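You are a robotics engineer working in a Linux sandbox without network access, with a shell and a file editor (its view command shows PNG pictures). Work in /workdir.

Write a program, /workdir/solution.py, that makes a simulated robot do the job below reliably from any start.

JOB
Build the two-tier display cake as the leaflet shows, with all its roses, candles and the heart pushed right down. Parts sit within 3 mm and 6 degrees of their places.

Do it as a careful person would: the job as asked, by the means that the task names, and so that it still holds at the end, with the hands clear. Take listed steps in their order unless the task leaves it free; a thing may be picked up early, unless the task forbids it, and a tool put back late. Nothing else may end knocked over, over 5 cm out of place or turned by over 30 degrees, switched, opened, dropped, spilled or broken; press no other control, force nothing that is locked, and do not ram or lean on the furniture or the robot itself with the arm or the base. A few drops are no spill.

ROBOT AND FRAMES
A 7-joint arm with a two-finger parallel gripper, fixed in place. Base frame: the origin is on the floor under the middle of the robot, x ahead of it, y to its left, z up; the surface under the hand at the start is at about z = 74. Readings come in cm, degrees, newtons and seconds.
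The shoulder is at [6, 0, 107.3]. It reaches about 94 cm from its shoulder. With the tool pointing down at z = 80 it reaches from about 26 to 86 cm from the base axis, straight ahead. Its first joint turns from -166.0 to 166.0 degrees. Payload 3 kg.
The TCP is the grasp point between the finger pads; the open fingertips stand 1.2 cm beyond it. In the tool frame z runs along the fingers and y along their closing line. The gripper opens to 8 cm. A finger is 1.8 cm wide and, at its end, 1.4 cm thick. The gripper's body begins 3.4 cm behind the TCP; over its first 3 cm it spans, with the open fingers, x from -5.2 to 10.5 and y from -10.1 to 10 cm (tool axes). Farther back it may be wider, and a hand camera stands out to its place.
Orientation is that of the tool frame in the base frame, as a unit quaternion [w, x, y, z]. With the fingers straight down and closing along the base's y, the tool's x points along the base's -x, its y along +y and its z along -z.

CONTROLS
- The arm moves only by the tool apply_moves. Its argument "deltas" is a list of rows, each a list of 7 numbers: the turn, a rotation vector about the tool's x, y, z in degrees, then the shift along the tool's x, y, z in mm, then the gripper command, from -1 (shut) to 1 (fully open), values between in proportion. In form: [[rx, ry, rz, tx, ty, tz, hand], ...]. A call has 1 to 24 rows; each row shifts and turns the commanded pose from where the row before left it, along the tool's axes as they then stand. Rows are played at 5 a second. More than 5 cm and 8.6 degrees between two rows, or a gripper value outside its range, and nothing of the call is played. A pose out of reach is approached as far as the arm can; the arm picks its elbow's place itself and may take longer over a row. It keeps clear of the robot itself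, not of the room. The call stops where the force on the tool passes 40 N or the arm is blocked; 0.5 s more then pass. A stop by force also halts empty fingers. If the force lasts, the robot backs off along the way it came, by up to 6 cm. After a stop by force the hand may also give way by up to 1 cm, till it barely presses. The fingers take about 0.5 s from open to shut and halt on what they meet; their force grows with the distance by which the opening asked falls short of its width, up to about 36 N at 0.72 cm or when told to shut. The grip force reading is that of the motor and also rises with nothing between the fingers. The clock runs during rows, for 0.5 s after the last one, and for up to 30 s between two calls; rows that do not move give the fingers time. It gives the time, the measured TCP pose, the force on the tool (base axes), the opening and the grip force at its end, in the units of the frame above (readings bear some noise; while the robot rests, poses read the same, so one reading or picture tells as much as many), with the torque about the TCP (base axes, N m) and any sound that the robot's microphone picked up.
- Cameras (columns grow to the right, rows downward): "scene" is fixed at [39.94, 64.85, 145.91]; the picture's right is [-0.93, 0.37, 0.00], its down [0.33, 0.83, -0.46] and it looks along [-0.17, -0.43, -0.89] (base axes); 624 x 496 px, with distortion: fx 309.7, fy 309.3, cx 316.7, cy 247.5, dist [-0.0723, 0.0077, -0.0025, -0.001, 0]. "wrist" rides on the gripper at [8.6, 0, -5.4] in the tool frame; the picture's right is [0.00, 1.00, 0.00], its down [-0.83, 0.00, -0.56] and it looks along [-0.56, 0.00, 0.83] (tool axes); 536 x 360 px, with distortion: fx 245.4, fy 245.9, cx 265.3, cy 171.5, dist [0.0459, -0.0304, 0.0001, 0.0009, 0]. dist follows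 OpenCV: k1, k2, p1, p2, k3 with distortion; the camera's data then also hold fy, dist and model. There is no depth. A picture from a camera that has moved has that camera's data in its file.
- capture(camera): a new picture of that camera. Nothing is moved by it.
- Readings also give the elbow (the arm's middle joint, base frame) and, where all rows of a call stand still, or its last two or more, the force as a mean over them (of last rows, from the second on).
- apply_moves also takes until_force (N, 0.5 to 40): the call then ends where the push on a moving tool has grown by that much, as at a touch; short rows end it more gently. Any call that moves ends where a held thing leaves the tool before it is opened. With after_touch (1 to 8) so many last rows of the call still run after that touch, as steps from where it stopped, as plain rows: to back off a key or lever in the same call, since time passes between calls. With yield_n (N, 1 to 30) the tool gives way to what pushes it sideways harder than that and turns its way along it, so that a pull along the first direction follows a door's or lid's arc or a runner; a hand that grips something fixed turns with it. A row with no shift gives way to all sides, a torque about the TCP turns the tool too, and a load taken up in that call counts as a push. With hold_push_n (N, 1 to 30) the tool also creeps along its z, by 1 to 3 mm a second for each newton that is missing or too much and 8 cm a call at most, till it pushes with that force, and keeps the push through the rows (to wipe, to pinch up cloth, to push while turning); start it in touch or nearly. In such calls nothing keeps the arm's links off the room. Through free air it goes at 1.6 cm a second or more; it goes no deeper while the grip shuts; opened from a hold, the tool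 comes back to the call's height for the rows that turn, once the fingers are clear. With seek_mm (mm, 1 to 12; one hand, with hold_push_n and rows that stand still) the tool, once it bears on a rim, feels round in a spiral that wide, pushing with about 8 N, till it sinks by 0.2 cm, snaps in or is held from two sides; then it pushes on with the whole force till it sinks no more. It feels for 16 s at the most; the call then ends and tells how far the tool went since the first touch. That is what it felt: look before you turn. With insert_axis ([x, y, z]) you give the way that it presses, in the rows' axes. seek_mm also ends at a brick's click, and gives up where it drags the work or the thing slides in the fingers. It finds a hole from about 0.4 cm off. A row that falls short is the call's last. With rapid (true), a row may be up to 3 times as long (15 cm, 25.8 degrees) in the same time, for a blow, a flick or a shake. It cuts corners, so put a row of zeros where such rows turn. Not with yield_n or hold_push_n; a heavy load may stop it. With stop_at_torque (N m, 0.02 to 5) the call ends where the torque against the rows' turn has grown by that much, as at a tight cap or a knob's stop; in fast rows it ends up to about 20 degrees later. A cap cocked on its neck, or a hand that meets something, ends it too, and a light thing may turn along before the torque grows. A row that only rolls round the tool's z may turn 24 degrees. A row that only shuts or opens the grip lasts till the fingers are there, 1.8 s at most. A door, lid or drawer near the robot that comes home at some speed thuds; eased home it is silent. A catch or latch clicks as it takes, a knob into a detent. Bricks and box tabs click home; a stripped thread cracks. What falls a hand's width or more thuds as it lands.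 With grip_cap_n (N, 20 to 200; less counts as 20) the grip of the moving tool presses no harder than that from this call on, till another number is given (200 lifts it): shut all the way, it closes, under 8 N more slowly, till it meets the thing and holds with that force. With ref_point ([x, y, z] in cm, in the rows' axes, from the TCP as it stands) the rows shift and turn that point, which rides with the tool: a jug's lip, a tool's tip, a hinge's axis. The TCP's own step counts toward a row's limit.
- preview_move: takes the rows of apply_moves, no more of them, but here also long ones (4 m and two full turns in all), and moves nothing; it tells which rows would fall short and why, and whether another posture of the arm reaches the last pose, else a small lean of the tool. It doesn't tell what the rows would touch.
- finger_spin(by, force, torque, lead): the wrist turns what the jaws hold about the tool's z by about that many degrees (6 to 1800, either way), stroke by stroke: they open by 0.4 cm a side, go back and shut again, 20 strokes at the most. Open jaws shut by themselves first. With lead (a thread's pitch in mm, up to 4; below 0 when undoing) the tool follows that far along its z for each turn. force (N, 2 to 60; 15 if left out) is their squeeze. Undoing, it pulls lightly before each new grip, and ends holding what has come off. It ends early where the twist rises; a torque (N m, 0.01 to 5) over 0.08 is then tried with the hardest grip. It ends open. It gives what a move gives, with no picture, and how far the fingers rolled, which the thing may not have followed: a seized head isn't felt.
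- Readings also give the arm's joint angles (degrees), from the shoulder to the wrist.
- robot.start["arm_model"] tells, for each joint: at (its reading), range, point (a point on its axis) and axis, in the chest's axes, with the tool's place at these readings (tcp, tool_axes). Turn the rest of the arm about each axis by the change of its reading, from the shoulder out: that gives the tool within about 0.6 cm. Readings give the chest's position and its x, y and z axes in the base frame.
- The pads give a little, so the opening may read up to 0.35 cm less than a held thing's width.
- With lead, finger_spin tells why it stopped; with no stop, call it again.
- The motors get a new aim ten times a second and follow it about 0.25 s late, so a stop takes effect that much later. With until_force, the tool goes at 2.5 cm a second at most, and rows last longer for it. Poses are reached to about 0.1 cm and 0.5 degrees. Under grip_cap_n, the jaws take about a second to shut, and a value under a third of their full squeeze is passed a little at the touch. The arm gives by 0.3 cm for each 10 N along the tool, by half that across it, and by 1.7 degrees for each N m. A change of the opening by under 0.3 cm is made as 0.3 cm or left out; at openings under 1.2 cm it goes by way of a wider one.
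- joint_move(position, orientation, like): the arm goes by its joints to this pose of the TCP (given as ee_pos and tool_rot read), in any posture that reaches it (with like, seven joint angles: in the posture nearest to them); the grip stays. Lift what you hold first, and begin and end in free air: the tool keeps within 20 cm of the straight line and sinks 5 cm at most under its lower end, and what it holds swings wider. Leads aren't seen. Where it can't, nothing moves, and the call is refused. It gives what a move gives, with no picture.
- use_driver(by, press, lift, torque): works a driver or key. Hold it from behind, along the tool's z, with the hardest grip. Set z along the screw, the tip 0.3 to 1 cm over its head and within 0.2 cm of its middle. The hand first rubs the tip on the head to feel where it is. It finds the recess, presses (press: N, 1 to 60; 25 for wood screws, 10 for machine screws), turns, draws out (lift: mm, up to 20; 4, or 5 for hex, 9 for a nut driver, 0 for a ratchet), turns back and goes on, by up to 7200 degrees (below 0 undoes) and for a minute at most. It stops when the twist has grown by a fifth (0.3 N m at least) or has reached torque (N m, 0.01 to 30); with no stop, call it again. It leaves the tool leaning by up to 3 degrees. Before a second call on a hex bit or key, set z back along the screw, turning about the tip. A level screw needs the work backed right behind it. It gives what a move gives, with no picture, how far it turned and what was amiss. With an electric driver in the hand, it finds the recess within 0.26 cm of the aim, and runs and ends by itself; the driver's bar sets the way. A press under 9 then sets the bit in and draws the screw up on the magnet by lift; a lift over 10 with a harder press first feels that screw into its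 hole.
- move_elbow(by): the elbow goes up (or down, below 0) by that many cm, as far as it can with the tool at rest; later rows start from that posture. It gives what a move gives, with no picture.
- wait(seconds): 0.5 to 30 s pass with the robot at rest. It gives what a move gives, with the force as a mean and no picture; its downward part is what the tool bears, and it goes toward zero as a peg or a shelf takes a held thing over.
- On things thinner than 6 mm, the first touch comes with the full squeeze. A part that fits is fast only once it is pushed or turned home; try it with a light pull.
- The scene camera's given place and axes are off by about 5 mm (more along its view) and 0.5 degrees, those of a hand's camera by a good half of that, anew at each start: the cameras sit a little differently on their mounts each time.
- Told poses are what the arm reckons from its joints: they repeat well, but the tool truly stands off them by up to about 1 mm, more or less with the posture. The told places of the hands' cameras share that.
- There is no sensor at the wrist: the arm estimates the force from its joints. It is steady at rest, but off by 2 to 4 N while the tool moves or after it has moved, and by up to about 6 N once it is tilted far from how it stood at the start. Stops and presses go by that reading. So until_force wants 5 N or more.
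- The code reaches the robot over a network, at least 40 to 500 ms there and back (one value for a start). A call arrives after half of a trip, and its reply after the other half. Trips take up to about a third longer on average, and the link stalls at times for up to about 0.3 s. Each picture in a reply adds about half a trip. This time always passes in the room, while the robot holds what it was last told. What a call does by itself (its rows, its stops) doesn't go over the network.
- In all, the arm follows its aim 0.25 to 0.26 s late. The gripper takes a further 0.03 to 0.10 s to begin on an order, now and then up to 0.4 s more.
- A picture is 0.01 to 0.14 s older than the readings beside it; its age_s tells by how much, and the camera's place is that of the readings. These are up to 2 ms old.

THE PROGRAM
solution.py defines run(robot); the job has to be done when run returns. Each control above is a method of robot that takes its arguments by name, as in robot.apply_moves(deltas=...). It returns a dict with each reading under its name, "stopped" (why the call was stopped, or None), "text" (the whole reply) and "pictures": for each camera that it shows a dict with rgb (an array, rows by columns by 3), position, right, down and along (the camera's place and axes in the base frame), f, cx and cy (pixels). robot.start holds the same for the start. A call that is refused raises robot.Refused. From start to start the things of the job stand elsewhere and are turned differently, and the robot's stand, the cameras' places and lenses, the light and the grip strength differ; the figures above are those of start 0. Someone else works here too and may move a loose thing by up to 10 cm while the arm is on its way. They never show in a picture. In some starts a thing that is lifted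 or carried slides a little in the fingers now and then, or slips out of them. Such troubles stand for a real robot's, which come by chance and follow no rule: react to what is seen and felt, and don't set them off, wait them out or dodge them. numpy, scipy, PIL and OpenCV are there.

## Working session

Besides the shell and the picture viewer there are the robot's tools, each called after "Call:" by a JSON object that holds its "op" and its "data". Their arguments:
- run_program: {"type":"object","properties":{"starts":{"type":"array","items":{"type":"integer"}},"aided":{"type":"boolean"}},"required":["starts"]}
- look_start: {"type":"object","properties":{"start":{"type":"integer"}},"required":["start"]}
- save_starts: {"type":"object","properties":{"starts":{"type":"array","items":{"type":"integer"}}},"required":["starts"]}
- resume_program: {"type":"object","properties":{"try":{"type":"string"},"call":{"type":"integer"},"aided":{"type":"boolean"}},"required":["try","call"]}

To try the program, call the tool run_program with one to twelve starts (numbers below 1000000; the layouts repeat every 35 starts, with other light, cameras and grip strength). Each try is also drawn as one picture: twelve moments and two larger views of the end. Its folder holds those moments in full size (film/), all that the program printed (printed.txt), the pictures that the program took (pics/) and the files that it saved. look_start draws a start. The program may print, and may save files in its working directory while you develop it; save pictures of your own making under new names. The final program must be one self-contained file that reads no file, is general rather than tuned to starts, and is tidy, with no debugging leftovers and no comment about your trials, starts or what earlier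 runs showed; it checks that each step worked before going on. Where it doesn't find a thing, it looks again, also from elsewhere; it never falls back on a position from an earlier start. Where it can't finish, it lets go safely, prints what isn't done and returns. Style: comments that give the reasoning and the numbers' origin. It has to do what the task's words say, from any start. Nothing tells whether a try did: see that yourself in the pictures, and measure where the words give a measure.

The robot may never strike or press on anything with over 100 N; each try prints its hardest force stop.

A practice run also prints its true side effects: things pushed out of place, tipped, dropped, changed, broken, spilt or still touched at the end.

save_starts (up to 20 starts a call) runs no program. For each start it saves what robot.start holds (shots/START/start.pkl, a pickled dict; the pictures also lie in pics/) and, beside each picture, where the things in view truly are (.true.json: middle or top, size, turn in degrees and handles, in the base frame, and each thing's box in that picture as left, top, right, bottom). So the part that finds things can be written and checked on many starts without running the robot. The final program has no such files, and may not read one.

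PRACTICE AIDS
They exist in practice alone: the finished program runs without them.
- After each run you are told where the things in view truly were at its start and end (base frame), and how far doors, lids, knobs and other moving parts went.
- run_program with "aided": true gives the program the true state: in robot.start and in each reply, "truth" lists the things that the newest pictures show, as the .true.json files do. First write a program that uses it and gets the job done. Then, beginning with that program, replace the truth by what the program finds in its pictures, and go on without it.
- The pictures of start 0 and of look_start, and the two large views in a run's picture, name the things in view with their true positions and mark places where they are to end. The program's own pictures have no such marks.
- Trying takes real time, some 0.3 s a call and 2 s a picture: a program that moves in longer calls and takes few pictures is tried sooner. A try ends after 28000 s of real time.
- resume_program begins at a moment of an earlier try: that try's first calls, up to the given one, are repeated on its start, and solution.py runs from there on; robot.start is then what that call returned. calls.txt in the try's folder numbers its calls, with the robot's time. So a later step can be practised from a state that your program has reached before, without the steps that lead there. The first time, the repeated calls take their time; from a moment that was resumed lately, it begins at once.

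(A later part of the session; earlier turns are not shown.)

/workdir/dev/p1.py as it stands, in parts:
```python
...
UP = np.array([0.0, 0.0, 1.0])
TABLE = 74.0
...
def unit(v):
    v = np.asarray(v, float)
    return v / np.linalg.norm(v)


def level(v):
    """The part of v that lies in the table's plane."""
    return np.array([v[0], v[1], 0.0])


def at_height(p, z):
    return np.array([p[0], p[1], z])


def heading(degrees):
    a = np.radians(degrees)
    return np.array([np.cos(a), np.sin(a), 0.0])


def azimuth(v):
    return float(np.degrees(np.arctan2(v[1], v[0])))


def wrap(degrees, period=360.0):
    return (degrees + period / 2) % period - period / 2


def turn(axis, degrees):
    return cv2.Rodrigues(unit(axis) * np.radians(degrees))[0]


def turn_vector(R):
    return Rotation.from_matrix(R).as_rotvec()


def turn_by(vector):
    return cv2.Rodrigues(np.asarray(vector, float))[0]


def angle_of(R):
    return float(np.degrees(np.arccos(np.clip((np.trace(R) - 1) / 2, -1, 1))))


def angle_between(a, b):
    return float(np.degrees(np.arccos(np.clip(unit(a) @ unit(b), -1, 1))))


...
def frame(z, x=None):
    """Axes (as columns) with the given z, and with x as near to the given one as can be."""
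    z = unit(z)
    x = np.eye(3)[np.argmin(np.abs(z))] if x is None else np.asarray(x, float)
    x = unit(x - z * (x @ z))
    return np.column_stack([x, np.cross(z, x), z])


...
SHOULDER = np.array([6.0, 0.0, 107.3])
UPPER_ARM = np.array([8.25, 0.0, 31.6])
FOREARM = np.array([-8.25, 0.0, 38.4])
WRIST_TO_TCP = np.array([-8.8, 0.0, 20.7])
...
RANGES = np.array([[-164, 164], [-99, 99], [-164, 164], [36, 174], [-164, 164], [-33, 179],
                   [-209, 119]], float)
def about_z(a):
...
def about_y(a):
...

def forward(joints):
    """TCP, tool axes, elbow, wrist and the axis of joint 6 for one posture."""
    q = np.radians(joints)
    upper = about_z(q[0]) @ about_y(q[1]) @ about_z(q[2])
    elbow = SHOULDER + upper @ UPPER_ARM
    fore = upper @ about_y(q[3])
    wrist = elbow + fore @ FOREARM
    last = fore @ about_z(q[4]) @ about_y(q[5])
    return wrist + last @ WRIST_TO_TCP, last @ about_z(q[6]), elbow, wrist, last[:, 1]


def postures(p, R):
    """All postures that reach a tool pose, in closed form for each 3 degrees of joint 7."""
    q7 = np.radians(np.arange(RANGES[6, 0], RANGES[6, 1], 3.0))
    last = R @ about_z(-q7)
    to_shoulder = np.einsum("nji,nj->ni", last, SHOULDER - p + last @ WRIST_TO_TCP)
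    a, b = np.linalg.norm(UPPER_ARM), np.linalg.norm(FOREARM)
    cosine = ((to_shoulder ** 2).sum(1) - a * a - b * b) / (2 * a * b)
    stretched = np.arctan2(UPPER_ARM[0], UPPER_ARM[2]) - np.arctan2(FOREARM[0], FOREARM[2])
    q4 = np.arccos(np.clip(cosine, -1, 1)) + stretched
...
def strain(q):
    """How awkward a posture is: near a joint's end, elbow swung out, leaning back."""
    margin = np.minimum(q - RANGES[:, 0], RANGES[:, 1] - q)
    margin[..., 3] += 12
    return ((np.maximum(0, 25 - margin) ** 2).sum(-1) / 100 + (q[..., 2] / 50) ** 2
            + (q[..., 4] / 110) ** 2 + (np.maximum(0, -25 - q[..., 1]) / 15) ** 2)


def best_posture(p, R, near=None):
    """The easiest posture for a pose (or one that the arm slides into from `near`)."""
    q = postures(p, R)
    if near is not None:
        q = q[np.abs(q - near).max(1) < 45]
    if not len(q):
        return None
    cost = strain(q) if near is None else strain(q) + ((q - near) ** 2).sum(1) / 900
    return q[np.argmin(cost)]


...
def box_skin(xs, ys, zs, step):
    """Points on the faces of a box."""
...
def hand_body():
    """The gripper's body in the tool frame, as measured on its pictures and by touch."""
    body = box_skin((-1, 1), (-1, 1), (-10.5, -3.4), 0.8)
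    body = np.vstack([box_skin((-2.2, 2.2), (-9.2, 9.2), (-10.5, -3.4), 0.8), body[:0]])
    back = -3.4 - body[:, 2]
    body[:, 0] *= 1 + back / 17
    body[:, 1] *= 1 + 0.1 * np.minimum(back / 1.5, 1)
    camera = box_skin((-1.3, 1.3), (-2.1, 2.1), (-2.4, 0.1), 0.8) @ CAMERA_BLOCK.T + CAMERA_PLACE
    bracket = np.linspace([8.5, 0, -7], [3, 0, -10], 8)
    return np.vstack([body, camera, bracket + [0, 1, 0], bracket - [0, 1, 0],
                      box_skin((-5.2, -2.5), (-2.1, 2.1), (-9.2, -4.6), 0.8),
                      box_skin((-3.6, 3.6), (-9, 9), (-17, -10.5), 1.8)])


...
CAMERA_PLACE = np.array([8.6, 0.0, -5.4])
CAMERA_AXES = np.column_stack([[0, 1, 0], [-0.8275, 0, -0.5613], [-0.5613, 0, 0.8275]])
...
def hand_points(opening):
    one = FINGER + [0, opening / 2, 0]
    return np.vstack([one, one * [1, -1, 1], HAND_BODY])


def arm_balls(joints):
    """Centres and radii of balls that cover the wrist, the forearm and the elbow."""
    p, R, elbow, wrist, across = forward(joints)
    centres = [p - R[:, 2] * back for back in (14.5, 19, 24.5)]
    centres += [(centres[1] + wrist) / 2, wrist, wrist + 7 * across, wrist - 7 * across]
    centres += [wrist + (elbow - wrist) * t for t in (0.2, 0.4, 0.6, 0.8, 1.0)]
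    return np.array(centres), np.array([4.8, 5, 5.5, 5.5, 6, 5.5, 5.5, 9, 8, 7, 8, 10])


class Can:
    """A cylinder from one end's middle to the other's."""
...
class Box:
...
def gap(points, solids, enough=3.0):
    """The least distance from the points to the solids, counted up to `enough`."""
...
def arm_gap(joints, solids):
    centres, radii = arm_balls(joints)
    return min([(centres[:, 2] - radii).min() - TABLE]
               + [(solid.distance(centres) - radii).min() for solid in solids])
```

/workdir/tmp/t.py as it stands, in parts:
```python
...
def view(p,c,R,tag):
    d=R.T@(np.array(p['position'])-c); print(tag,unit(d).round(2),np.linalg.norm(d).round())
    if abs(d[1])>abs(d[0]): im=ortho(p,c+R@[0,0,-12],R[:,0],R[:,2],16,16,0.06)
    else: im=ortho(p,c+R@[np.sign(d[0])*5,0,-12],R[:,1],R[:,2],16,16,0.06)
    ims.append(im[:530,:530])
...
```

View /workdir/tmp/a.png

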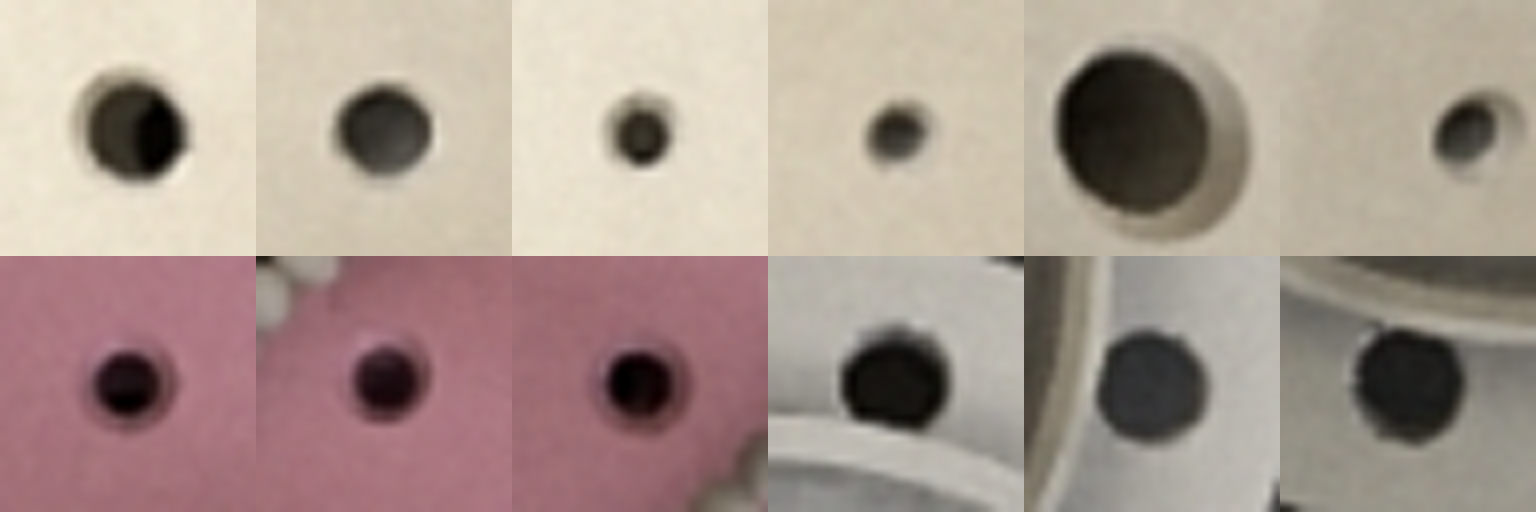

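```bash
cd /workdir/dev && python3 - <<'E'
s=open('p1.py').read()
s=s.replace('''    body = box_skin((-1, 1), (-1, 1), (-10.5, -3.4), 0.8)
    body = np.vstack([box_skin((-2.2, 2.2), (-9.2, 9.2), (-10.5, -3.4), 0.8), body[:0]])
''','''    body = box_skin((-2.2, 2.2), (-9.2, 9.2), (-10.5, -3.4), 0.8)
''')
open('p1.py','w').write(s)
E
cat > p2.py <<'E'


# --------------------------------------------------------------------------------------
# The arm
# --------------------------------------------------------------------------------------

class Setback(Exception):
    """A step did not go as planned; the job looks again and tries anew."""


class Arm:
    """The robot's controls in base-frame terms, with the newest readings."""

    def __init__(self, robot):
        self.robot = robot
        self.opening = 8.0
        self.holding = False
        self.note(robot.start)

    def note(self, reply):
        self.reply = reply
        self.p = np.array(reply["ee_pos"], float)
        w, x, y, z = reply["tool_rot"]
        self.R = Rotation.from_quat([x, y, z, w]).as_matrix()
        self.q = np.array(reply["joint angles"], float)
        self.width = float(reply["gripper_width"])
        self.force = np.array(reply.get("mean force") or reply["wrist_force"], float)
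        self.stopped = reply.get("stopped")

    def play(self, rows, **options):
        """Plays rows of (turn, shift); tells whether they all ran."""
        hand = self.opening / 4 - 1
        rows = [[float(v) for v in row] + [float(hand)] for row in rows]
        for first in range(0, len(rows), 24):
            self.note(self.robot.apply_moves(deltas=rows[first:first + 24], **options))
            if self.stopped:
                return False
        return True

    def glide(self, p, R=None, pace=3.0, turn_pace=6.0, ease=True, pivot=None, **options):
        """A straight move at `pace` cm and `turn_pace` degrees a row at most.

        With `pivot` (tool frame) it is that point which goes straight, not the TCP.
        """
        R = self.R if R is None else R
        pivot = np.zeros(3) if pivot is None else pivot
        start, end = self.p + self.R @ pivot, p + R @ pivot
        vector = turn_vector(self.R.T @ R)
        count = max(np.linalg.norm(p - self.p) / pace,
                    np.degrees(np.linalg.norm(vector)) / turn_pace, 1)
        ease = ease and count > 1
        # Each call ends at rest, so a long move is eased call by call.
        calls = int(np.ceil(count * (1.5 if ease else 1) / 24))
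        t = np.linspace(0, 1, int(np.ceil(count * (1.5 if ease else 1) / calls)) + 1)
        t = t * t * (3 - 2 * t) if ease else t
        origin = self.R
        for call in range(calls):
            shares = (call + t) / calls
            axes = [origin @ turn_by(vector * s) for s in shares]
            places = [start + (end - start) * s - A @ pivot for s, A in zip(shares, axes)]
            rows = [[*np.degrees(vector * (shares[i + 1] - shares[i])),
                     *(10 * axes[i].T @ (places[i + 1] - places[i]))] for i in range(len(t) - 1)]
            if not self.play(rows, **options):
                return False
        return True

    def shift(self, by, **options):
        return self.glide(self.p + by, **options)

    def settle(self, p, R):
        """Takes out what a move left over (poses are reached to about 0.1 cm, 0.5 degrees)."""
        for _ in range(2):
            if np.linalg.norm(p - self.p) < 0.03 and angle_of(self.R.T @ R) < 0.3:
                break
            self.glide(p, R, pace=0.5, turn_pace=2)
        return np.linalg.norm(p - self.p) < 0.25

    def feel(self, by, force=5.0, pace=0.1):
        """Moves slowly until something pushes back; tells whether it did."""
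        return not self.shift(by, pace=pace, ease=False, until_force=force)

    def swing_to(self, posture):
        p, R = forward(posture)[:2]
        x, y, z, w = Rotation.from_matrix(R).as_quat()
        self.note(self.robot.joint_move(position=[float(v) for v in p],
                                        orientation=[float(v) for v in (w, x, y, z)],
                                        like=[float(v) for v in posture]))
        return not self.stopped

    def set_opening(self, opening):
        self.opening = float(np.clip(opening, 0, 8))
        self.play([[0] * 6] * 2)

    def squeeze(self, newtons=200):
        self.opening = 0.0
        self.play([[0] * 6] * 3, grip_cap_n=newtons)


# --------------------------------------------------------------------------------------
# Pictures
# --------------------------------------------------------------------------------------

class View:
    """One picture with its camera. `mount` corrects the told place (cm) and axes (radians)."""

    def __init__(self, picture, mount=np.zeros(6)):
        self.rgb = np.asarray(picture["rgb"], np.float32)
        self.told_place = np.array(picture["position"], float)
        told = np.column_stack([picture["right"], picture["down"], picture["along"]])
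        u, _, vt = np.linalg.svd(told)
        self.told_axes = u @ vt
        self.focal = np.array([picture["f"], picture.get("fy", picture["f"])], float)
        self.middle = np.array([picture["cx"], picture["cy"]], float)
        self.bend = np.array(picture.get("dist", np.zeros(5)), float)
        self.size = np.array(self.rgb.shape[1::-1])
        self.hidden = np.zeros(self.rgb.shape[:2], bool)
        self.remount(mount)

    def remount(self, mount):
        self.place = self.told_place + self.told_axes @ mount[:3]
        self.axes = self.told_axes @ turn_by(mount[3:])

    def project(self, points):
        local = (points - self.place) @ self.axes
        depth = np.maximum(local[..., 2], 1e-3)
        # The lens polynomial folds back far outside the picture, so rays are cut off before.
        x, y = np.clip(local[..., 0] / depth, -1.5, 1.5), np.clip(local[..., 1] / depth, -1.2, 1.2)
        k1, k2, p1, p2, k3 = self.bend
        r2 = x * x + y * y
        radial = 1 + np.minimum(r2, 2) * (k1 + np.minimum(r2, 2) * (k2 + np.minimum(r2, 2) * k3))
        return self.middle + self.focal * np.stack(
            [x * radial + 2 * p1 * x * y + p2 * (r2 + 2 * x * x),
             y * radial + p1 * (r2 + 2 * y * y) + 2 * p2 * x * y], -1)

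    def rays(self, pixels):
        plain = (np.asarray(pixels, float).reshape(-1, 1, 2) - self.middle) / self.focal
        xy = cv2.undistortPoints(plain, np.eye(3), self.bend).reshape(-1, 2)
        return np.column_stack([xy, np.ones(len(xy))]) @ self.axes.T

    def on_level(self, pixels, z):
        rays = self.rays(pixels)
        return self.place + rays * ((z - self.place[2]) / rays[:, 2:])

    def read(self, image, pixels):
        """The image's values at (fractional) pixels, of any array shape."""
        flat = np.asarray(pixels, np.float32).reshape(-1, 2)
        rows = -(-len(flat) // 1024)
        grid = np.resize(flat, (rows, 1024, 2)) if rows > 1 else flat[None]
        values = cv2.remap(image, grid, None, cv2.INTER_LINEAR, borderMode=cv2.BORDER_REPLICATE)
        values = values.reshape((-1,) + image.shape[2:])[:len(flat)]
        return values.reshape(np.shape(pixels)[:-1] + image.shape[2:])

    def shows(self, pixels):
        """Whether pixels lie in the picture and not behind the robot's own fingers."""
        inside = ((pixels >= 1) & (pixels <= self.size - 2)).all(-1)
        u, v = np.moveaxis(np.clip(np.round(pixels), 0, self.size - 1).astype(int), -1, 0)
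        return inside & ~self.hidden[v, u]


class Sheet:
    """A square grid on a plane: pictures are redrawn on it as if seen straight on."""

    def __init__(self, centre, half, step, axes=np.eye(3)):
        self.centre, self.step, self.axes = centre, step, axes
        self.count = int(round(half / step))
        line = np.arange(-self.count, self.count + 1) * step
        self.x, self.y = np.meshgrid(line, line)
        self.points = centre + self.x[..., None] * axes[:, 0] + self.y[..., None] * axes[:, 1]

    def draw(self, view, image):
        pixels = view.project(self.points)
        return view.read(image, pixels), view.shows(pixels)

    def point(self, row, column):
        return self.centre + self.step * ((column - self.count) * self.axes[:, 0]
                                          + (row - self.count) * self.axes[:, 1])


def disc_kernel(radius):
    n = int(np.ceil(radius))
    y, x = np.mgrid[-n:n + 1, -n:n + 1]
    return (x * x + y * y <= radius * radius).astype(np.uint8)


def peaks(score, spacing, least, most):
    """(row, column) of the best local maxima."""
    top = (score == cv2.dilate(score, disc_kernel(spacing))) & (score > least)
    cells = np.argwhere(top)
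    return cells[np.argsort(-score[top])[:most]]
E
cat > p3.py <<'E'


# --------------------------------------------------------------------------------------
# The kit (cm), measured on close pictures of the parts
# --------------------------------------------------------------------------------------

CAKE_TOP, CAKE_RADIUS, BOARD_RADIUS = TABLE + 8.2, 9.7, 11.8
DIAGONALS = np.array([heading(45 + 90 * i) for i in range(4)])
AXES = np.array([heading(90 * i) for i in range(4)])
PILLAR_HOLES, ROSE_HOLES = 6.05 * DIAGONALS, 7.68 * AXES
CAKE_HOLES = np.vstack([PILLAR_HOLES, ROSE_HOLES])
CAKE_BORES = np.array([0.55] * 4 + [0.25] * 4)


def spot_cake(view):
    """A first idea of the cake: a pale disc with four big and four small holes."""
    sheet = Sheet(np.array([50.0, 5.0, CAKE_TOP]), 80, 0.2)
    light, seen = sheet.draw(view, view.rgb.mean(2))
    around = cv2.morphologyEx(light, cv2.MORPH_CLOSE, disc_kernel(5))
    dark = cv2.GaussianBlur((1 - light / (around + 1)) * seen, (0, 0), 1.0).astype(np.float32)
    # A hole is a dark dot with an even, pale surround.
    ring = disc_kernel(9) - np.pad(disc_kernel(6), 3)
    even = cv2.erode(light, ring) / (cv2.dilate(light, ring) + 1)
    pale = around > 0.55 * np.percentile(light[seen], 99)
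    dots = np.array([sheet.point(*cell) for cell in peaks(dark * (even > 0.6) * pale, 5, 0.2, 60)])
    near = cv2.dilate(dark, disc_kernel(2)) * (even > 0.6)
    best, best_score = None, 0.0
    for a in dots:
        for b in dots:
            # Neighbouring pillar holes are 8.56 apart; the scene camera's errors allow 6 %.
            if abs(np.linalg.norm(b - a) - 8.56) < 0.5:
                centre = (a + b) / 2 + np.cross(UP, b - a) / 2
                holes = centre + CAKE_HOLES @ frame(UP, b - a).T * np.linalg.norm(b - a) / 8.56
                cells = np.round((holes - sheet.centre) / sheet.step).astype(int) + sheet.count
                cells = np.clip(cells, 0, 2 * sheet.count)
                score = np.minimum(near[cells[:, 1], cells[:, 0]] / (0.6 * CAKE_BORES), 1).sum()
                if score > best_score:
                    best, best_score = (centre, wrap(azimuth(b - a), 90)), score
    return best, best_score
E
cat > t1.py <<'E'
for f in('p1','p2','p3'): exec(open(f'/workdir/dev/{f}.py').read())
import pickle,time
for n in range(35):
    S=pickle.load(open(f'/workdir/shots/{n}/start.pkl','rb')); out=[]
    for cam in('scene','wrist'):
        t=time.time();b,s=spot_cake(View(S['pictures'][cam]))
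        out.append('%s %.1f'%(None if b is None else (b[0][:2].round(1),round(b[1])),s))
    print(n,out,round(time.time()-t,2))
E
python3 t1.py
```

```text
0 ['(array([54. , 49.8]), -45) 8.0', '(array([53.9, 49.9]), -44) 8.0'] 0.09
1 ['(array([63.3, -7.3]), 1) 8.0', '(array([62.7, -8.5]), 0) 8.0'] 0.09
2 ['(array([62.6, -8.2]), 0) 7.9', '(array([63.6, -8. ]), 0) 8.0'] 0.1
3 ['(array([53.6, 42.8]), -45) 8.0', '(array([54.3, 42.5]), 44) 8.0'] 0.09
4 ['(array([58.6, -7.4]), 0) 8.0', '(array([58.4, -7.6]), 0) 7.0'] 0.08
5 ['(array([66.7, -8.5]), 0) 7.0', '(array([68.5, -8.1]), -1) 6.5'] 0.09
6 ['(array([50.6, 53.6]), -45) 8.0', '(array([51.1, 53.3]), -44) 6.0'] 0.08
7 ['(array([53.4, 42.6]), -45) 8.0', '(array([53.8, 42.4]), -45) 8.0'] 0.09
8 ['(array([50.5, 46.1]), 44) 8.0', '(array([49.9, 45.9]), -44) 8.0'] 0.08
9 ['(array([58.7, -1.9]), -1) 7.5', '(array([58.1, -2.9]), 0) 8.0'] 0.09
10 ['(array([ 62.3, -12.9]), 0) 8.0', '(array([ 63. , -13.2]), 0) 6.0'] 0.09
11 ['(array([64.3,  7.3]), 0) 7.0', '(array([62.9,  7.1]), 0) 8.0'] 0.11
12 ['(array([53.5, 42.9]), 44) 8.0', '(array([53.4, 42.8]), 45) 8.0'] 0.09
13 ['(array([ 64.6, -13.2]), 0) 8.0', '(array([ 63.8, -13.4]), 0) 8.0'] 0.09
14 ['(array([51. , 46.4]), -45) 8.0', '(array([51.4, 46. ]), -45) 7.7'] 0.09
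15 ['(array([43.7, 53.9]), -44) 8.0', 'None 0.0'] 0.08
16 ['(array([43.1, 53.1]), 44) 8.0', '(array([43.4, 53.4]), -45) 4.0'] 0.09
17 ['(array([50.2, 46.8]), -45) 8.0', '(array([49.6, 46.2]), -45) 8.0'] 0.09
18 ['(array([61.3, -3.7]), -1) 8.0', '(array([63.7, -2.9]), 0) 8.0'] 0.09
19 ['(array([63. , -7.2]), 1) 5.0', '(array([63.6, -8. ]), 1) 6.3'] 0.09
20 ['(array([63.5, -2.1]), 0) 7.8', '(array([63.2, -3. ]), 0) 8.0'] 0.09
21 ['(array([57.4, 38.6]), -45) 5.7', '(array([57.8, 39.4]), -45) 8.0'] 0.09
22 ['(array([63.4,  7.2]), 0) 8.0', '(array([63.6,  6.8]), 0) 7.0'] 0.09
23 ['(array([62.8,  6.8]), 0) 7.8', '(array([63.1,  7.1]), 0) 6.0'] 0.09
24 ['(array([63.8,  1.4]), 0) 7.9', '(array([63.3,  1.7]), 0) 7.0'] 0.09
25 ['(array([63.4, -4.6]), 0) 7.9', '(array([63. , -3.6]), 0) 5.7'] 0.09
26 ['(array([57.8, 46. ]), 45) 8.0', '(array([57.1, 46.1]), 44) 8.0'] 0.09
27 ['(array([57.7, 39.9]), 44) 8.0', '(array([57.3, 38.5]), 44) 8.0'] 0.09
28 ['(array([58.9, -3.9]), 0) 7.9', '(array([58.5, -3.1]), -1) 6.0'] 0.09
29 ['(array([57.7,  1.9]), 0) 7.3', '(array([58.1,  1.5]), 0) 8.0'] 0.09
30 ['(array([62.5, -3.7]), -1) 5.7', '(array([63.4, -3. ]), 0) 6.0'] 0.09
31 ['(array([62.8, -2.4]), 0) 8.0', '(array([63.2, -2.8]), 0) 8.0'] 0.09
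32 ['(array([59.9,  2.3]), 1) 8.0', '(array([58. ,  1.6]), -1) 6.3'] 0.09
33 ['(array([ 49.6, -40.6]), -45) 8.0', '(array([ 49.8, -40. ]), 45) 7.1'] 0.09
34 ['(array([58.3, 45.9]), 44) 8.0', '(array([57.9, 46.5]), -44) 4.0'] 0.09
```

```bash
cd /workdir/dev && cat > p5.py <<'E'


# --------------------------------------------------------------------------------------
# Getting about without touching anything
# --------------------------------------------------------------------------------------

NO_LOAD = np.empty((0, 3))


class Pilot:
    """Plans and makes free moves among the solids that are known to stand on the table."""

    def __init__(self, arm):
        self.arm = arm
        self.solids = {}
        self.load = NO_LOAD

    def obstacles(self, but=()):
        return [s for name, group in self.solids.items() if name not in but for s in group]

    def room(self, p, R, opening, but=(), load=None):
        """Clearance of the hand and what it holds from the solids and from the table."""
        load = self.load if load is None else load
        points = np.vstack([hand_points(opening), load]) @ R.T + p
        return gap(points, self.obstacles(but)), points[:, 2].min() - TABLE

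    def slide(self, posture, poses, but=()):
        """The postures along a straight move, or None where the arm can't follow it."""
        chain = []
        for p, R in poses:
            posture = best_posture(p, R, posture)
            if posture is None or arm_gap(posture, self.obstacles(but)) < 0.5:
                return None
            chain.append(posture)
        return chain

    def exits(self, p, R, posture, opening):
        """Places in free air that a straight move joins to a pose, as (length, posture)."""
        inward = unit(level(SHOULDER - p))
        first = min(self.room(p, R, opening))
        found = [(0.0, posture)] if first >= 2.5 else []
        for way in (UP, -R[:, 2], unit(UP + 0.6 * inward), unit(0.4 * UP + inward)):
            q = posture
            for length in (1.5, 3, 5, 7.5, 10, 13, 16, 20, 24, 29, 34):
                clear = min(self.room(p + way * length, R, opening))
                chain = self.slide(q, [(p + way * length, R)])
                if chain is None or clear < min(first - 0.05, 1.0):
                    break
                q = chain[0]
                if clear >= 2.5:
                    found.append((length + (0 if way is UP else 2), q))
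        return found

    def swing_is_free(self, start, end, opening):
        solids = self.obstacles()
        count = int(np.abs(end - start).max() / 3) + 2
        for t in sorted(np.linspace(0, 1, count), key=lambda t: abs(t - 0.5)):
            q = start + (end - start) * t
            # The real path may differ a little from the planned one, most in its middle.
            wanted = 2.4 + 0.5 * min(1, 6 * min(t, 1 - t))
            if min(self.room(*forward(q)[:2], opening)) < wanted or arm_gap(q, solids) < 1.5:
                return False
        return True

    def line_is_free(self, p, R, posture, opening):
        arm = self.arm
        vector = turn_vector(arm.R.T @ R)
        count = int(max(np.linalg.norm(p - arm.p) / 1.5, angle_of(arm.R.T @ R) / 6)) + 1
        poses = [(arm.p + (p - arm.p) * t, arm.R @ turn_by(vector * t))
                 for t in np.linspace(0, 1, count + 1)]
        rooms = [min(self.room(*pose, opening)) for pose in poses]
        if min(rooms) < min(rooms[0] - 0.05, rooms[-1] - 0.05, 2.0):
            return False
        chain = self.slide(arm.q, poses)
        return (chain is not None and np.abs(chain[-1] - posture).max() < 30
                and max(strain(q) for q in chain) < max(strain(arm.q), strain(posture)) + 2)

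    def route(self, p, R, posture):
        """The postures between which to swing, on the way from here to a pose."""
        arm, opening = self.arm, self.arm.width
        outs, ins = self.exits(arm.p, arm.R, arm.q, opening), self.exits(p, R, posture, opening)
        pairs = sorted(((a + b, i, j) for i, (a, _) in enumerate(outs)
                        for j, (b, _) in enumerate(ins)))
        for _, i, j in pairs[:150:2] + pairs[150::9]:
            if self.swing_is_free(outs[i][1], ins[j][1], opening):
                return [outs[i][1], ins[j][1]]
        # Else by way of a folded posture, high and near the base.
        for _, out in outs[::-3]:
            for _, into in ins[::-3]:
                folded = np.array([(out[0] + into[0]) / 2, -15, 0, 115, 0, 90,
                                   (out[6] + into[6]) / 2])
                if self.swing_is_free(out, folded, opening) \
                        and self.swing_is_free(folded, into, opening):
                    return [out, folded, into]
        raise Setback("no free way to %s" % np.round(p))

    def swing(self, goal, depth=0):
        """joint_move, in halves where it would stray far or is refused."""
        start = self.arm.q
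        ends = forward(start)[0], forward(goal)[0]
        middle = forward((start + goal) / 2)[0]
        if np.linalg.norm(middle - np.mean(ends, 0)) < 9 or depth > 2:
            try:
                if not self.arm.swing_to(goal):
                    raise Setback("stopped on the way: %s" % self.arm.stopped)
                return
            except self.arm.robot.Refused:
                if depth > 2:
                    raise Setback("the arm can't swing there")
        self.swing((start + goal) / 2, depth + 1)
        self.swing(goal, depth + 1)

    def travel(self, p, R, posture=None):
        """Takes the hand to a pose by a free way."""
        arm = self.arm
        posture = best_posture(p, R) if posture is None else posture
        if posture is None:
            raise Setback("%s is out of reach" % np.round(p))
        if angle_of(arm.R.T @ R) > 60 or not self.line_is_free(p, R, posture, arm.width):
            way = self.route(p, R, posture)
            out = forward(way[0])[0]
            if np.linalg.norm(out - arm.p) > 0.5 and not arm.glide(out):
                raise Setback("stopped on the way: %s" % arm.stopped)
            for goal in way[1:]:
                self.swing(goal)
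        if np.linalg.norm(p - arm.p) > 0.3 or angle_of(arm.R.T @ R) > 1.5:
            if not arm.glide(p, R):
                raise Setback("stopped on the way: %s" % arm.stopped)

    def sight_is_free(self, eye, target):
        line = target + (eye - target) * np.linspace(2.5 / np.linalg.norm(eye - target), 1, 30)[:, None]
        return gap(line, self.obstacles()) > 0.3

    def viewpoint(self, target, distance, slants=(0, 15, 30), avoid=()):
        """An easy pose from which the camera sees `target` in the middle of its picture.

        `avoid` lists camera places that were used already: a new view should differ.
        """
        choices = []
        for slant in slants:
            for side in range(0, 360, 45) if slant else [0]:
                out = UP * np.cos(np.radians(slant)) + heading(side) * np.sin(np.radians(slant))
                eye = target + out * distance
                if any(angle_between(out, used - target) < 20 for used in avoid):
                    continue
                hidden = 0 if self.sight_is_free(eye, target) else 6
                for roll in range(0, 360, 20):
                    # Aimed 7 degrees off, since the fingers fill the picture's lower edge.
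                    R = frame(-out, heading(roll)) @ turn([1, 0, 0], -7) @ CAMERA_AXES.T
                    p = eye - R @ CAMERA_PLACE
                    q = best_posture(p, R)
                    if q is not None:
                        cost = (strain(q) + np.abs(q - self.arm.q).max() / 60 + hidden
                                + abs(slant - slants[0]) / 12)
                        choices.append((cost, p, R, q))
        for _, p, R, q in sorted(choices, key=lambda c: c[0]):
            if min(self.room(p, R, self.arm.width)) > 2.5 and arm_gap(q, self.obstacles()) > 2:
                return p, R, q
        return None
E
cat > x_collect.py <<'E'

import pickle, time
def run(robot):
    arm = Arm(robot); pilot = Pilot(arm); data = []
    T = {}
    def snap(name):
        r = robot.capture(camera="wrist"); pic = dict(r["pictures"]["wrist"])
        data.append((name, pic, arm.p, arm.R, arm.q))
        for t in r.get("truth", []): T[(t["name"], tuple(t["centre"]))] = t
    for t in robot.start["truth"]: T[(t["name"], tuple(t["centre"]))] = t
    found = [spot_cake(View(robot.start["pictures"][c])) for c in ("wrist", "scene")]
    (C, yaw), _ = max(found, key=lambda f: f[1])
    rad = azimuth(C - SHOULDER); Y = heading(rad + wrap(yaw - rad, 90)); X = np.cross(Y, UP); C0 = at_height(C, TABLE)
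    F = np.column_stack([X, Y, UP])
    lean = turn(X, -30) @ F
    pilot.solids["leaflet"] = [Box(C0 + Y * 22 + lean @ [0, 1, 16], lean, (60, 2, 32))]
    pilot.solids["walls"] = [Box(C0 + Y * 88 + UP * 50, F, (400, 100, 200)), Box(C0 - X * 106 + UP * 50, F, (100, 400, 200))]
    pilot.solids["low"] = [Can(C0, C0 + UP * 8.3, 12)]
    for t in T.values():
        c = np.array(t["centre"])
        if t["name"] in ("cake candle", "top tier"): pilot.solids[t["name"] + str(c)] = [Can(at_height(c, 74), at_height(c, t["foot_top_z"][1]), t["size"][0] / 2)]
    def look(name, target, d, slants=(0, 15, 30), avoid=()):
        v = pilot.viewpoint(target, d, slants, avoid)
        if v is None: print(name, "no view"); return
        c0 = arm.reply["clock"]
        try: pilot.travel(*v)
        except Setback as e: print(name, e); return
        snap(name); print(name, "dq", (arm.q - v[2]).round(), "dt %.1f" % (arm.reply["clock"] - c0))
    try:
        look("o_mid", C0 - Y * 4, 44, (15, 0))
        look("o_left", C0 - X * 28 - Y * 4, 44, (15, 0))
        look("o_right", C0 + X * 26 - Y * 6, 44, (15, 0))
        p = C + UP * 10
        R = frame(-UP, -unit(level(C - SHOULDER)))
        q = best_posture(p, R); R = R @ turn([0, 0, 1], 100 - q[6])
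        pilot.travel(p, R)
        for k in range(4):
            if k: arm.glide(p, arm.R @ turn([0, 0, 1], -90), turn_pace=20)
            snap("cal%d" % k); print("cal", arm.q)
        look("top", C, 22, (0,))
        for t in sorted(T.values(), key=lambda t: np.array(t["centre"]) @ X):
            if t["name"] in ("cake pillar", "heart topper", "top tier", "separator plate") or (t["name"] == "sugar rose" and t["tilt"] > 10):
                look(t["name"], np.array(t["centre"]), 19)
        rs = [t["centre"] for t in T.values() if t["name"] in ("sugar rose", "cake candle") and t["tilt"] < 10]
        look("block", at_height(np.mean(rs, 0), 77), 22)
        look("block2", at_height(np.mean(rs, 0), 77), 22, (30,), [arm.p + arm.R @ CAMERA_PLACE])
    finally:
        pickle.dump(dict(data=data, truth=list(T.values()), C=C, F=F, start=robot.start["pictures"]), open("data.pkl", "wb"))
E
cat p1.py p2.py p3.py p5.py x_collect.py > ../solution.py
```

```text
(no output)
```

Call:
{"op": "run_program", "data": {"starts": [0,5], "aided": true}}

```text
start 0: the program ran to its end; ended at 48 s after 36 calls; force stops 0; side effects: none; picture: runs/014_start0/film.png
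truly, at the start (base frame, cm): cake pillar middle [29.9, 43.0, 75.1], turned -109.0 degrees; sugar rose middle [63.3, 28.5, 76.7], turned -18.0 degrees; cake pillar middle [41.7, 62.4, 75.1], turned -12.0 degrees; sugar rose middle [68.3, 26.9, 76.7], turned -18.0 degrees; cake pillar middle [45.7, 36.6, 75.1], turned -140.0 degrees; sugar rose middle [73.2, 25.3, 76.7], turned -18.0 degrees; cake pillar middle [12.4, 67.3, 75.1], turned 110.0 degrees; sugar rose middle [64.9, 33.5, 76.7], turned -18.0 degrees; separator plate middle [36.0, 75.8, 77.6], turned -31.0 degrees; top tier middle [50.6, 70.1, 76.7], turned -45.0 degrees; heart topper middle [56.2, 17.3, 74.6], turned -114.0 degrees; cake candle middle [69.9, 31.9, 78.9], turned -18.0 degrees; cake candle middle [74.8, 30.3, 78.9], turned -18.0 degrees; cake candle middle [66.5, 38.4, 78.9], turned -18.0 degrees; cake candle middle [71.5, 36.8, 78.9], turned -18.0 degrees; display cake middle [54.2, 49.9, 78.1], turned -45.0 degrees
truly, at the end (base frame, cm): cake pillar middle [29.9, 43.0, 75.1], turned -109.0 degrees; sugar rose middle [63.3, 28.5, 76.7], turned -18.0 degrees; cake pillar middle [41.7, 62.4, 75.1], turned -12.0 degrees; sugar rose middle [68.3, 26.9, 76.7], turned -18.0 degrees; cake pillar middle [45.7, 36.6, 75.1], turned -140.0 degrees; sugar rose middle [73.2, 25.3, 76.7], turned -18.0 degrees; cake pillar middle [12.4, 67.3, 75.1], turned 110.0 degrees; sugar rose middle [64.9, 33.5, 76.7], turned -18.0 degrees; separator plate middle [36.0, 75.8, 77.6], turned -31.0 degrees; top tier middle [50.6, 70.1, 76.7], turned -45.0 degrees; heart topper middle [56.2, 17.3, 74.6], turned -114.0 degrees; cake candle middle [69.9, 31.9, 78.9], turned -18.0 degrees; cake candle middle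 [74.8, 30.3, 78.9], turned -18.0 degrees; cake candle middle [66.5, 38.4, 78.9], turned -18.0 degrees; cake candle middle [71.5, 36.8, 78.9], turned -18.0 degrees; decoration block middle [69.9, 31.9, 75.5], turned -18.0 degrees
o_mid dq [ 0.  0. -0. -0. -0.  0. -0.] dt 2.1
o_left dq [-13.   0.  15.   1.  -4.  -2.   2.] dt 2.3
o_right dq [ 4.  0. -5. -1.  2.  1. -2.] dt 4.8
cal [47.5 34.1 -1.7 92.1  1.4 53.7 98.5]
cal [34.8 34.9 13.7 91.8 -9.8 54.7 14.7]
cal [ 22.5  37.8  29.1  91.3 -21.2  56.5 -68.7]
cal [  11.4   43.3   43.9   90.6  -33.4   60.  -152.5]
top dq [-39.   8.  37.  -3. -44.   6.  33.] dt 2.2
cake pillar dq [-34.   9.  29.  -8. -67.  14.  51.] dt 5.2
separator plate dq [-1.  0.  2. -0. -1.  0.  0.] dt 2.4
cake pillar dq [-0. -0.  0.  0. -0. -0.  0.] dt 2.2
top tier dq [-4.  0.  6. -1. -6.  2.  3.] dt 1.9
cake pillar dq [ 2.  0. -2. -0.  0.  0.  0.] dt 4.0
cake pillar dq [ 16.   1. -16.   1.   5.  -4.  -3.] dt 2.6
heart topper dq [-3. -0.  3. -0. -2.  1.  1.] dt 3.8
block dq [-6. -0.  7. -0. -5.  1.  2.] dt 2.3
block2 dq [-13.   1.  14.  -0. -11.   0.   7.] dt 2.0

start 5: the program ran to its end; ended at 50 s after 34 calls; force stops 0; side effects: none; picture: runs/014_start5/film.png
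truly, at the start (base frame, cm): cake pillar middle [49.3, 29.0, 75.1], turned -95.0 degrees; sugar rose middle [56.9, -25.8, 76.7], turned -93.0 degrees; cake pillar middle [68.8, 9.9, 75.1], turned 77.0 degrees; sugar rose middle [56.6, -31.0, 76.7], turned -93.0 degrees; cake pillar middle [66.5, 14.1, 75.1], turned 98.0 degrees; sugar rose middle [56.3, -36.2, 76.7], turned -93.0 degrees; cake pillar middle [90.3, 19.2, 75.1], turned -70.0 degrees; sugar rose middle [62.1, -26.0, 76.7], turned -93.0 degrees; separator plate middle [71.4, 25.0, 77.6], turned -83.0 degrees; top tier middle [81.2, 9.0, 76.7], turned -89.0 degrees; heart topper middle [84.4, -40.2, 74.6], turned -22.0 degrees; cake candle middle [61.8, -31.2, 78.9], turned -93.0 degrees; cake candle middle [61.5, -36.4, 78.9], turned -93.0 degrees; cake candle middle [67.3, -26.3, 78.9], turned -93.0 degrees; cake candle middle [67.0, -31.5, 78.9], turned -93.0 degrees; decoration block middle [61.8, -31.2, 75.5], turned -93.0 degrees
truly, at the end (base frame, cm): cake pillar middle [49.3, 29.0, 75.1], turned -95.0 degrees; sugar rose middle [56.9, -25.8, 76.7], turned -93.0 degrees; cake pillar middle [68.8, 9.9, 75.1], turned 77.0 degrees; sugar rose middle [56.6, -31.0, 76.7], turned -93.0 degrees; cake pillar middle [66.5, 14.1, 75.1], turned 98.0 degrees; sugar rose middle [56.3, -36.2, 76.7], turned -93.0 degrees; sugar rose middle [62.1, -26.0, 76.7], turned -93.0 degrees; separator plate middle [71.4, 25.0, 77.6], turned -83.0 degrees; top tier middle [81.2, 9.0, 76.7], turned -89.0 degrees; heart topper middle [84.4, -40.2, 74.6], turned -22.0 degrees; cake candle middle [61.8, -31.2, 78.9], turned -93.0 degrees; cake candle middle [61.5, -36.4, 78.9], turned -93.0 degrees; cake candle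 middle [67.3, -26.3, 78.9], turned -93.0 degrees; cake candle middle [67.0, -31.5, 78.9], turned -93.0 degrees; decoration block middle [61.8, -31.2, 75.5], turned -93.0 degrees; display cake middle [68.6, -8.0, 78.1], turned -90.0 degrees
o_mid dq [ 6.  0. -6. -0.  0. -0.  0.] dt 2.2
o_left dq [-7. -0.  8.  0. -1.  0.  1.] dt 3.4
o_right dq [ 4.  0. -5. -0.  1. -0. -1.] dt 1.8
cal [  6.7  22.2 -15.5 112.5   7.9  46.4  93.8]
cal [ -6.   21.4  -2.  112.7   1.   46.    8. ]
cal [-18.5  21.8  11.1 112.7  -5.8  46.2 -77.3]
cal [ -31.5   23.3   24.9  112.8  -13.2   46.5 -162.4]
top dq [-29.   1.  27.  -1. -13.   1.  10.] dt 2.4
cake pillar dq [ 1. -0. -1. -0. -1.  0.  2.] dt 2.3
separator plate dq [ 1.  0. -1.  0.  4. -1. -4.] dt 3.1
cake pillar dq [-4. -0.  4.  0. -8.  0.  5.] dt 3.0
cake pillar dq [  2.   0.  -5.  -0. -17.  -0.  15.] dt 3.6
cake pillar dq [-1. -0.  1.  0. -2. -0.  1.] dt 2.2
top tier dq [ 13.   2. -11.   1.  24.  -1. -18.] dt 2.5
heart topper dq [ 14.   2. -20.   0.  29.  -0. -15.] dt 5.8
block dq [ 17.   1. -15.   1.  17.  -2. -13.] dt 3.6
block2 dq [-1. -0.  1.  0. -0. -0.  0.] dt 2.8
```

```bash
cd /workdir/dev && python3 - <<'E'
s=open('p1.py').read()
old=s[s.index('def forward(joints):'):s.index('def postures(p, R):')]
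new='''def chain(joints):
    """For one posture: the seven joints' axes, a point on each, the TCP and the tool's axes."""
    q = np.radians(joints)
    z, y = about_z(q), about_y(q)
    first = z[0] @ y[1]
    upper = first @ z[2]
    elbow = SHOULDER + upper @ UPPER_ARM
    fore = upper @ y[3]
    wrist = elbow + fore @ FOREARM
    last = fore @ z[4] @ y[5]
    p = wrist + last @ WRIST_TO_TCP
    axes = np.array([UP, first[:, 1], upper[:, 2], upper[:, 1], fore[:, 2], last[:, 1], last[:, 2]])
    return axes, np.array([SHOULDER] * 3 + [elbow, wrist, wrist, p]), p, last @ z[6]


def forward(joints):
    return chain(joints)[2:]


def follow(joints, p, R):
    """The posture that a short straight move ends in: the arm turns its joints least."""
    q = np.array(joints, float)
    for _ in range(8):
        axes, points, now, facing = chain(q)
        # Turns count 30 cm to the radian, about the length of the hand and wrist.
        error = np.concatenate([p - now, 30 * cv2.Rodrigues(R @ facing.T)[0].ravel()])
        if np.abs(error).max() < 0.05:
            return q if ((q > RANGES[:, 0]) & (q < RANGES[:, 1])).all() else None
        J = np.hstack([np.cross(axes, now - points), 30 * axes]).T
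        q += np.degrees(J.T @ np.linalg.solve(J @ J.T + 0.5 * np.eye(6), error))
    return None


'''
s=s.replace(old,new)
old=s[s.index('def best_posture'):s.index('# ----',s.index('def best_posture'))]
new='''def best_posture(p, R):
    q = postures(p, R)
    return q[np.argmin(strain(q))] if len(q) else None


'''
s=s.replace(old,new)
s=s.replace('''    p, R, elbow, wrist, across = forward(joints)
''','''    axes, points, p, R = chain(joints)
    elbow, wrist, across = points[3], points[4], axes[5]
''')
open('p1.py','w').write(s)
s=open('p5.py').read()
s=s.replace("posture = best_posture(p, R, posture)","posture = follow(posture, p, R)").replace("forward(q)[:2]","forward(q)").replace("chain = []","track = []").replace("chain.append","track.append").replace("return chain\n","return track\n").replace("chain = self","track = self").replace("chain is","track is").replace("chain[","track[").replace("in chain)","in track)")
open('p5.py','w').write(s)
s=open('p2.py').read()
s=s.replace("forward(posture)[:2]","forward(posture)")
open('p2.py','w').write(s)
exec(open('p1.py').read())
q=np.array([47.5,34.1,-1.7,92.1,1.4,53.7,98.5]);p,R=forward(q)
for k in range(27):
    R=R@turn([0,0,1],-10);q=follow(q,p,R)
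    if k%9==8: print(q.round(1))
E
cat > /workdir/tmp/sd.py <<'E'
import pickle,cv2,numpy as np,sys
D=pickle.load(open(sys.argv[1]+'/data.pkl','rb'))['data']; sel=[int(x) for x in sys.argv[2].split(',')] if sys.argv[2]!='all' else range(len(D)); sc=float(sys.argv[3]); nc=int(sys.argv[4])
ims=[]
for i in sel:
    n,p=D[i][:2]; im=cv2.resize(p['rgb'][:,:,::-1],(int(536*sc),int(360*sc)),interpolation=cv2.INTER_CUBIC if sc>1 else cv2.INTER_AREA); cv2.putText(im,'%d %s'%(i,n),(5,20),0,0.6,(0,255,255),2); ims.append(im)
while len(ims)%nc: ims.append(ims[0]*0)
cv2.imwrite('/workdir/tmp/a.png',np.vstack([np.hstack(ims[i:i+nc]) for i in range(0,len(ims),nc)]))
E
cd ..; python3 tmp/sd.py runs/014_start5 all 0.75 4
```

```text
[34.6 34.9 13.8 92.  -9.5 54.2 14.8]
[ 22.1  37.9  29.3  91.5 -21.   56.  -68.7]
[  11.    43.6   44.3   90.5  -33.6   59.8 -152.1]
```

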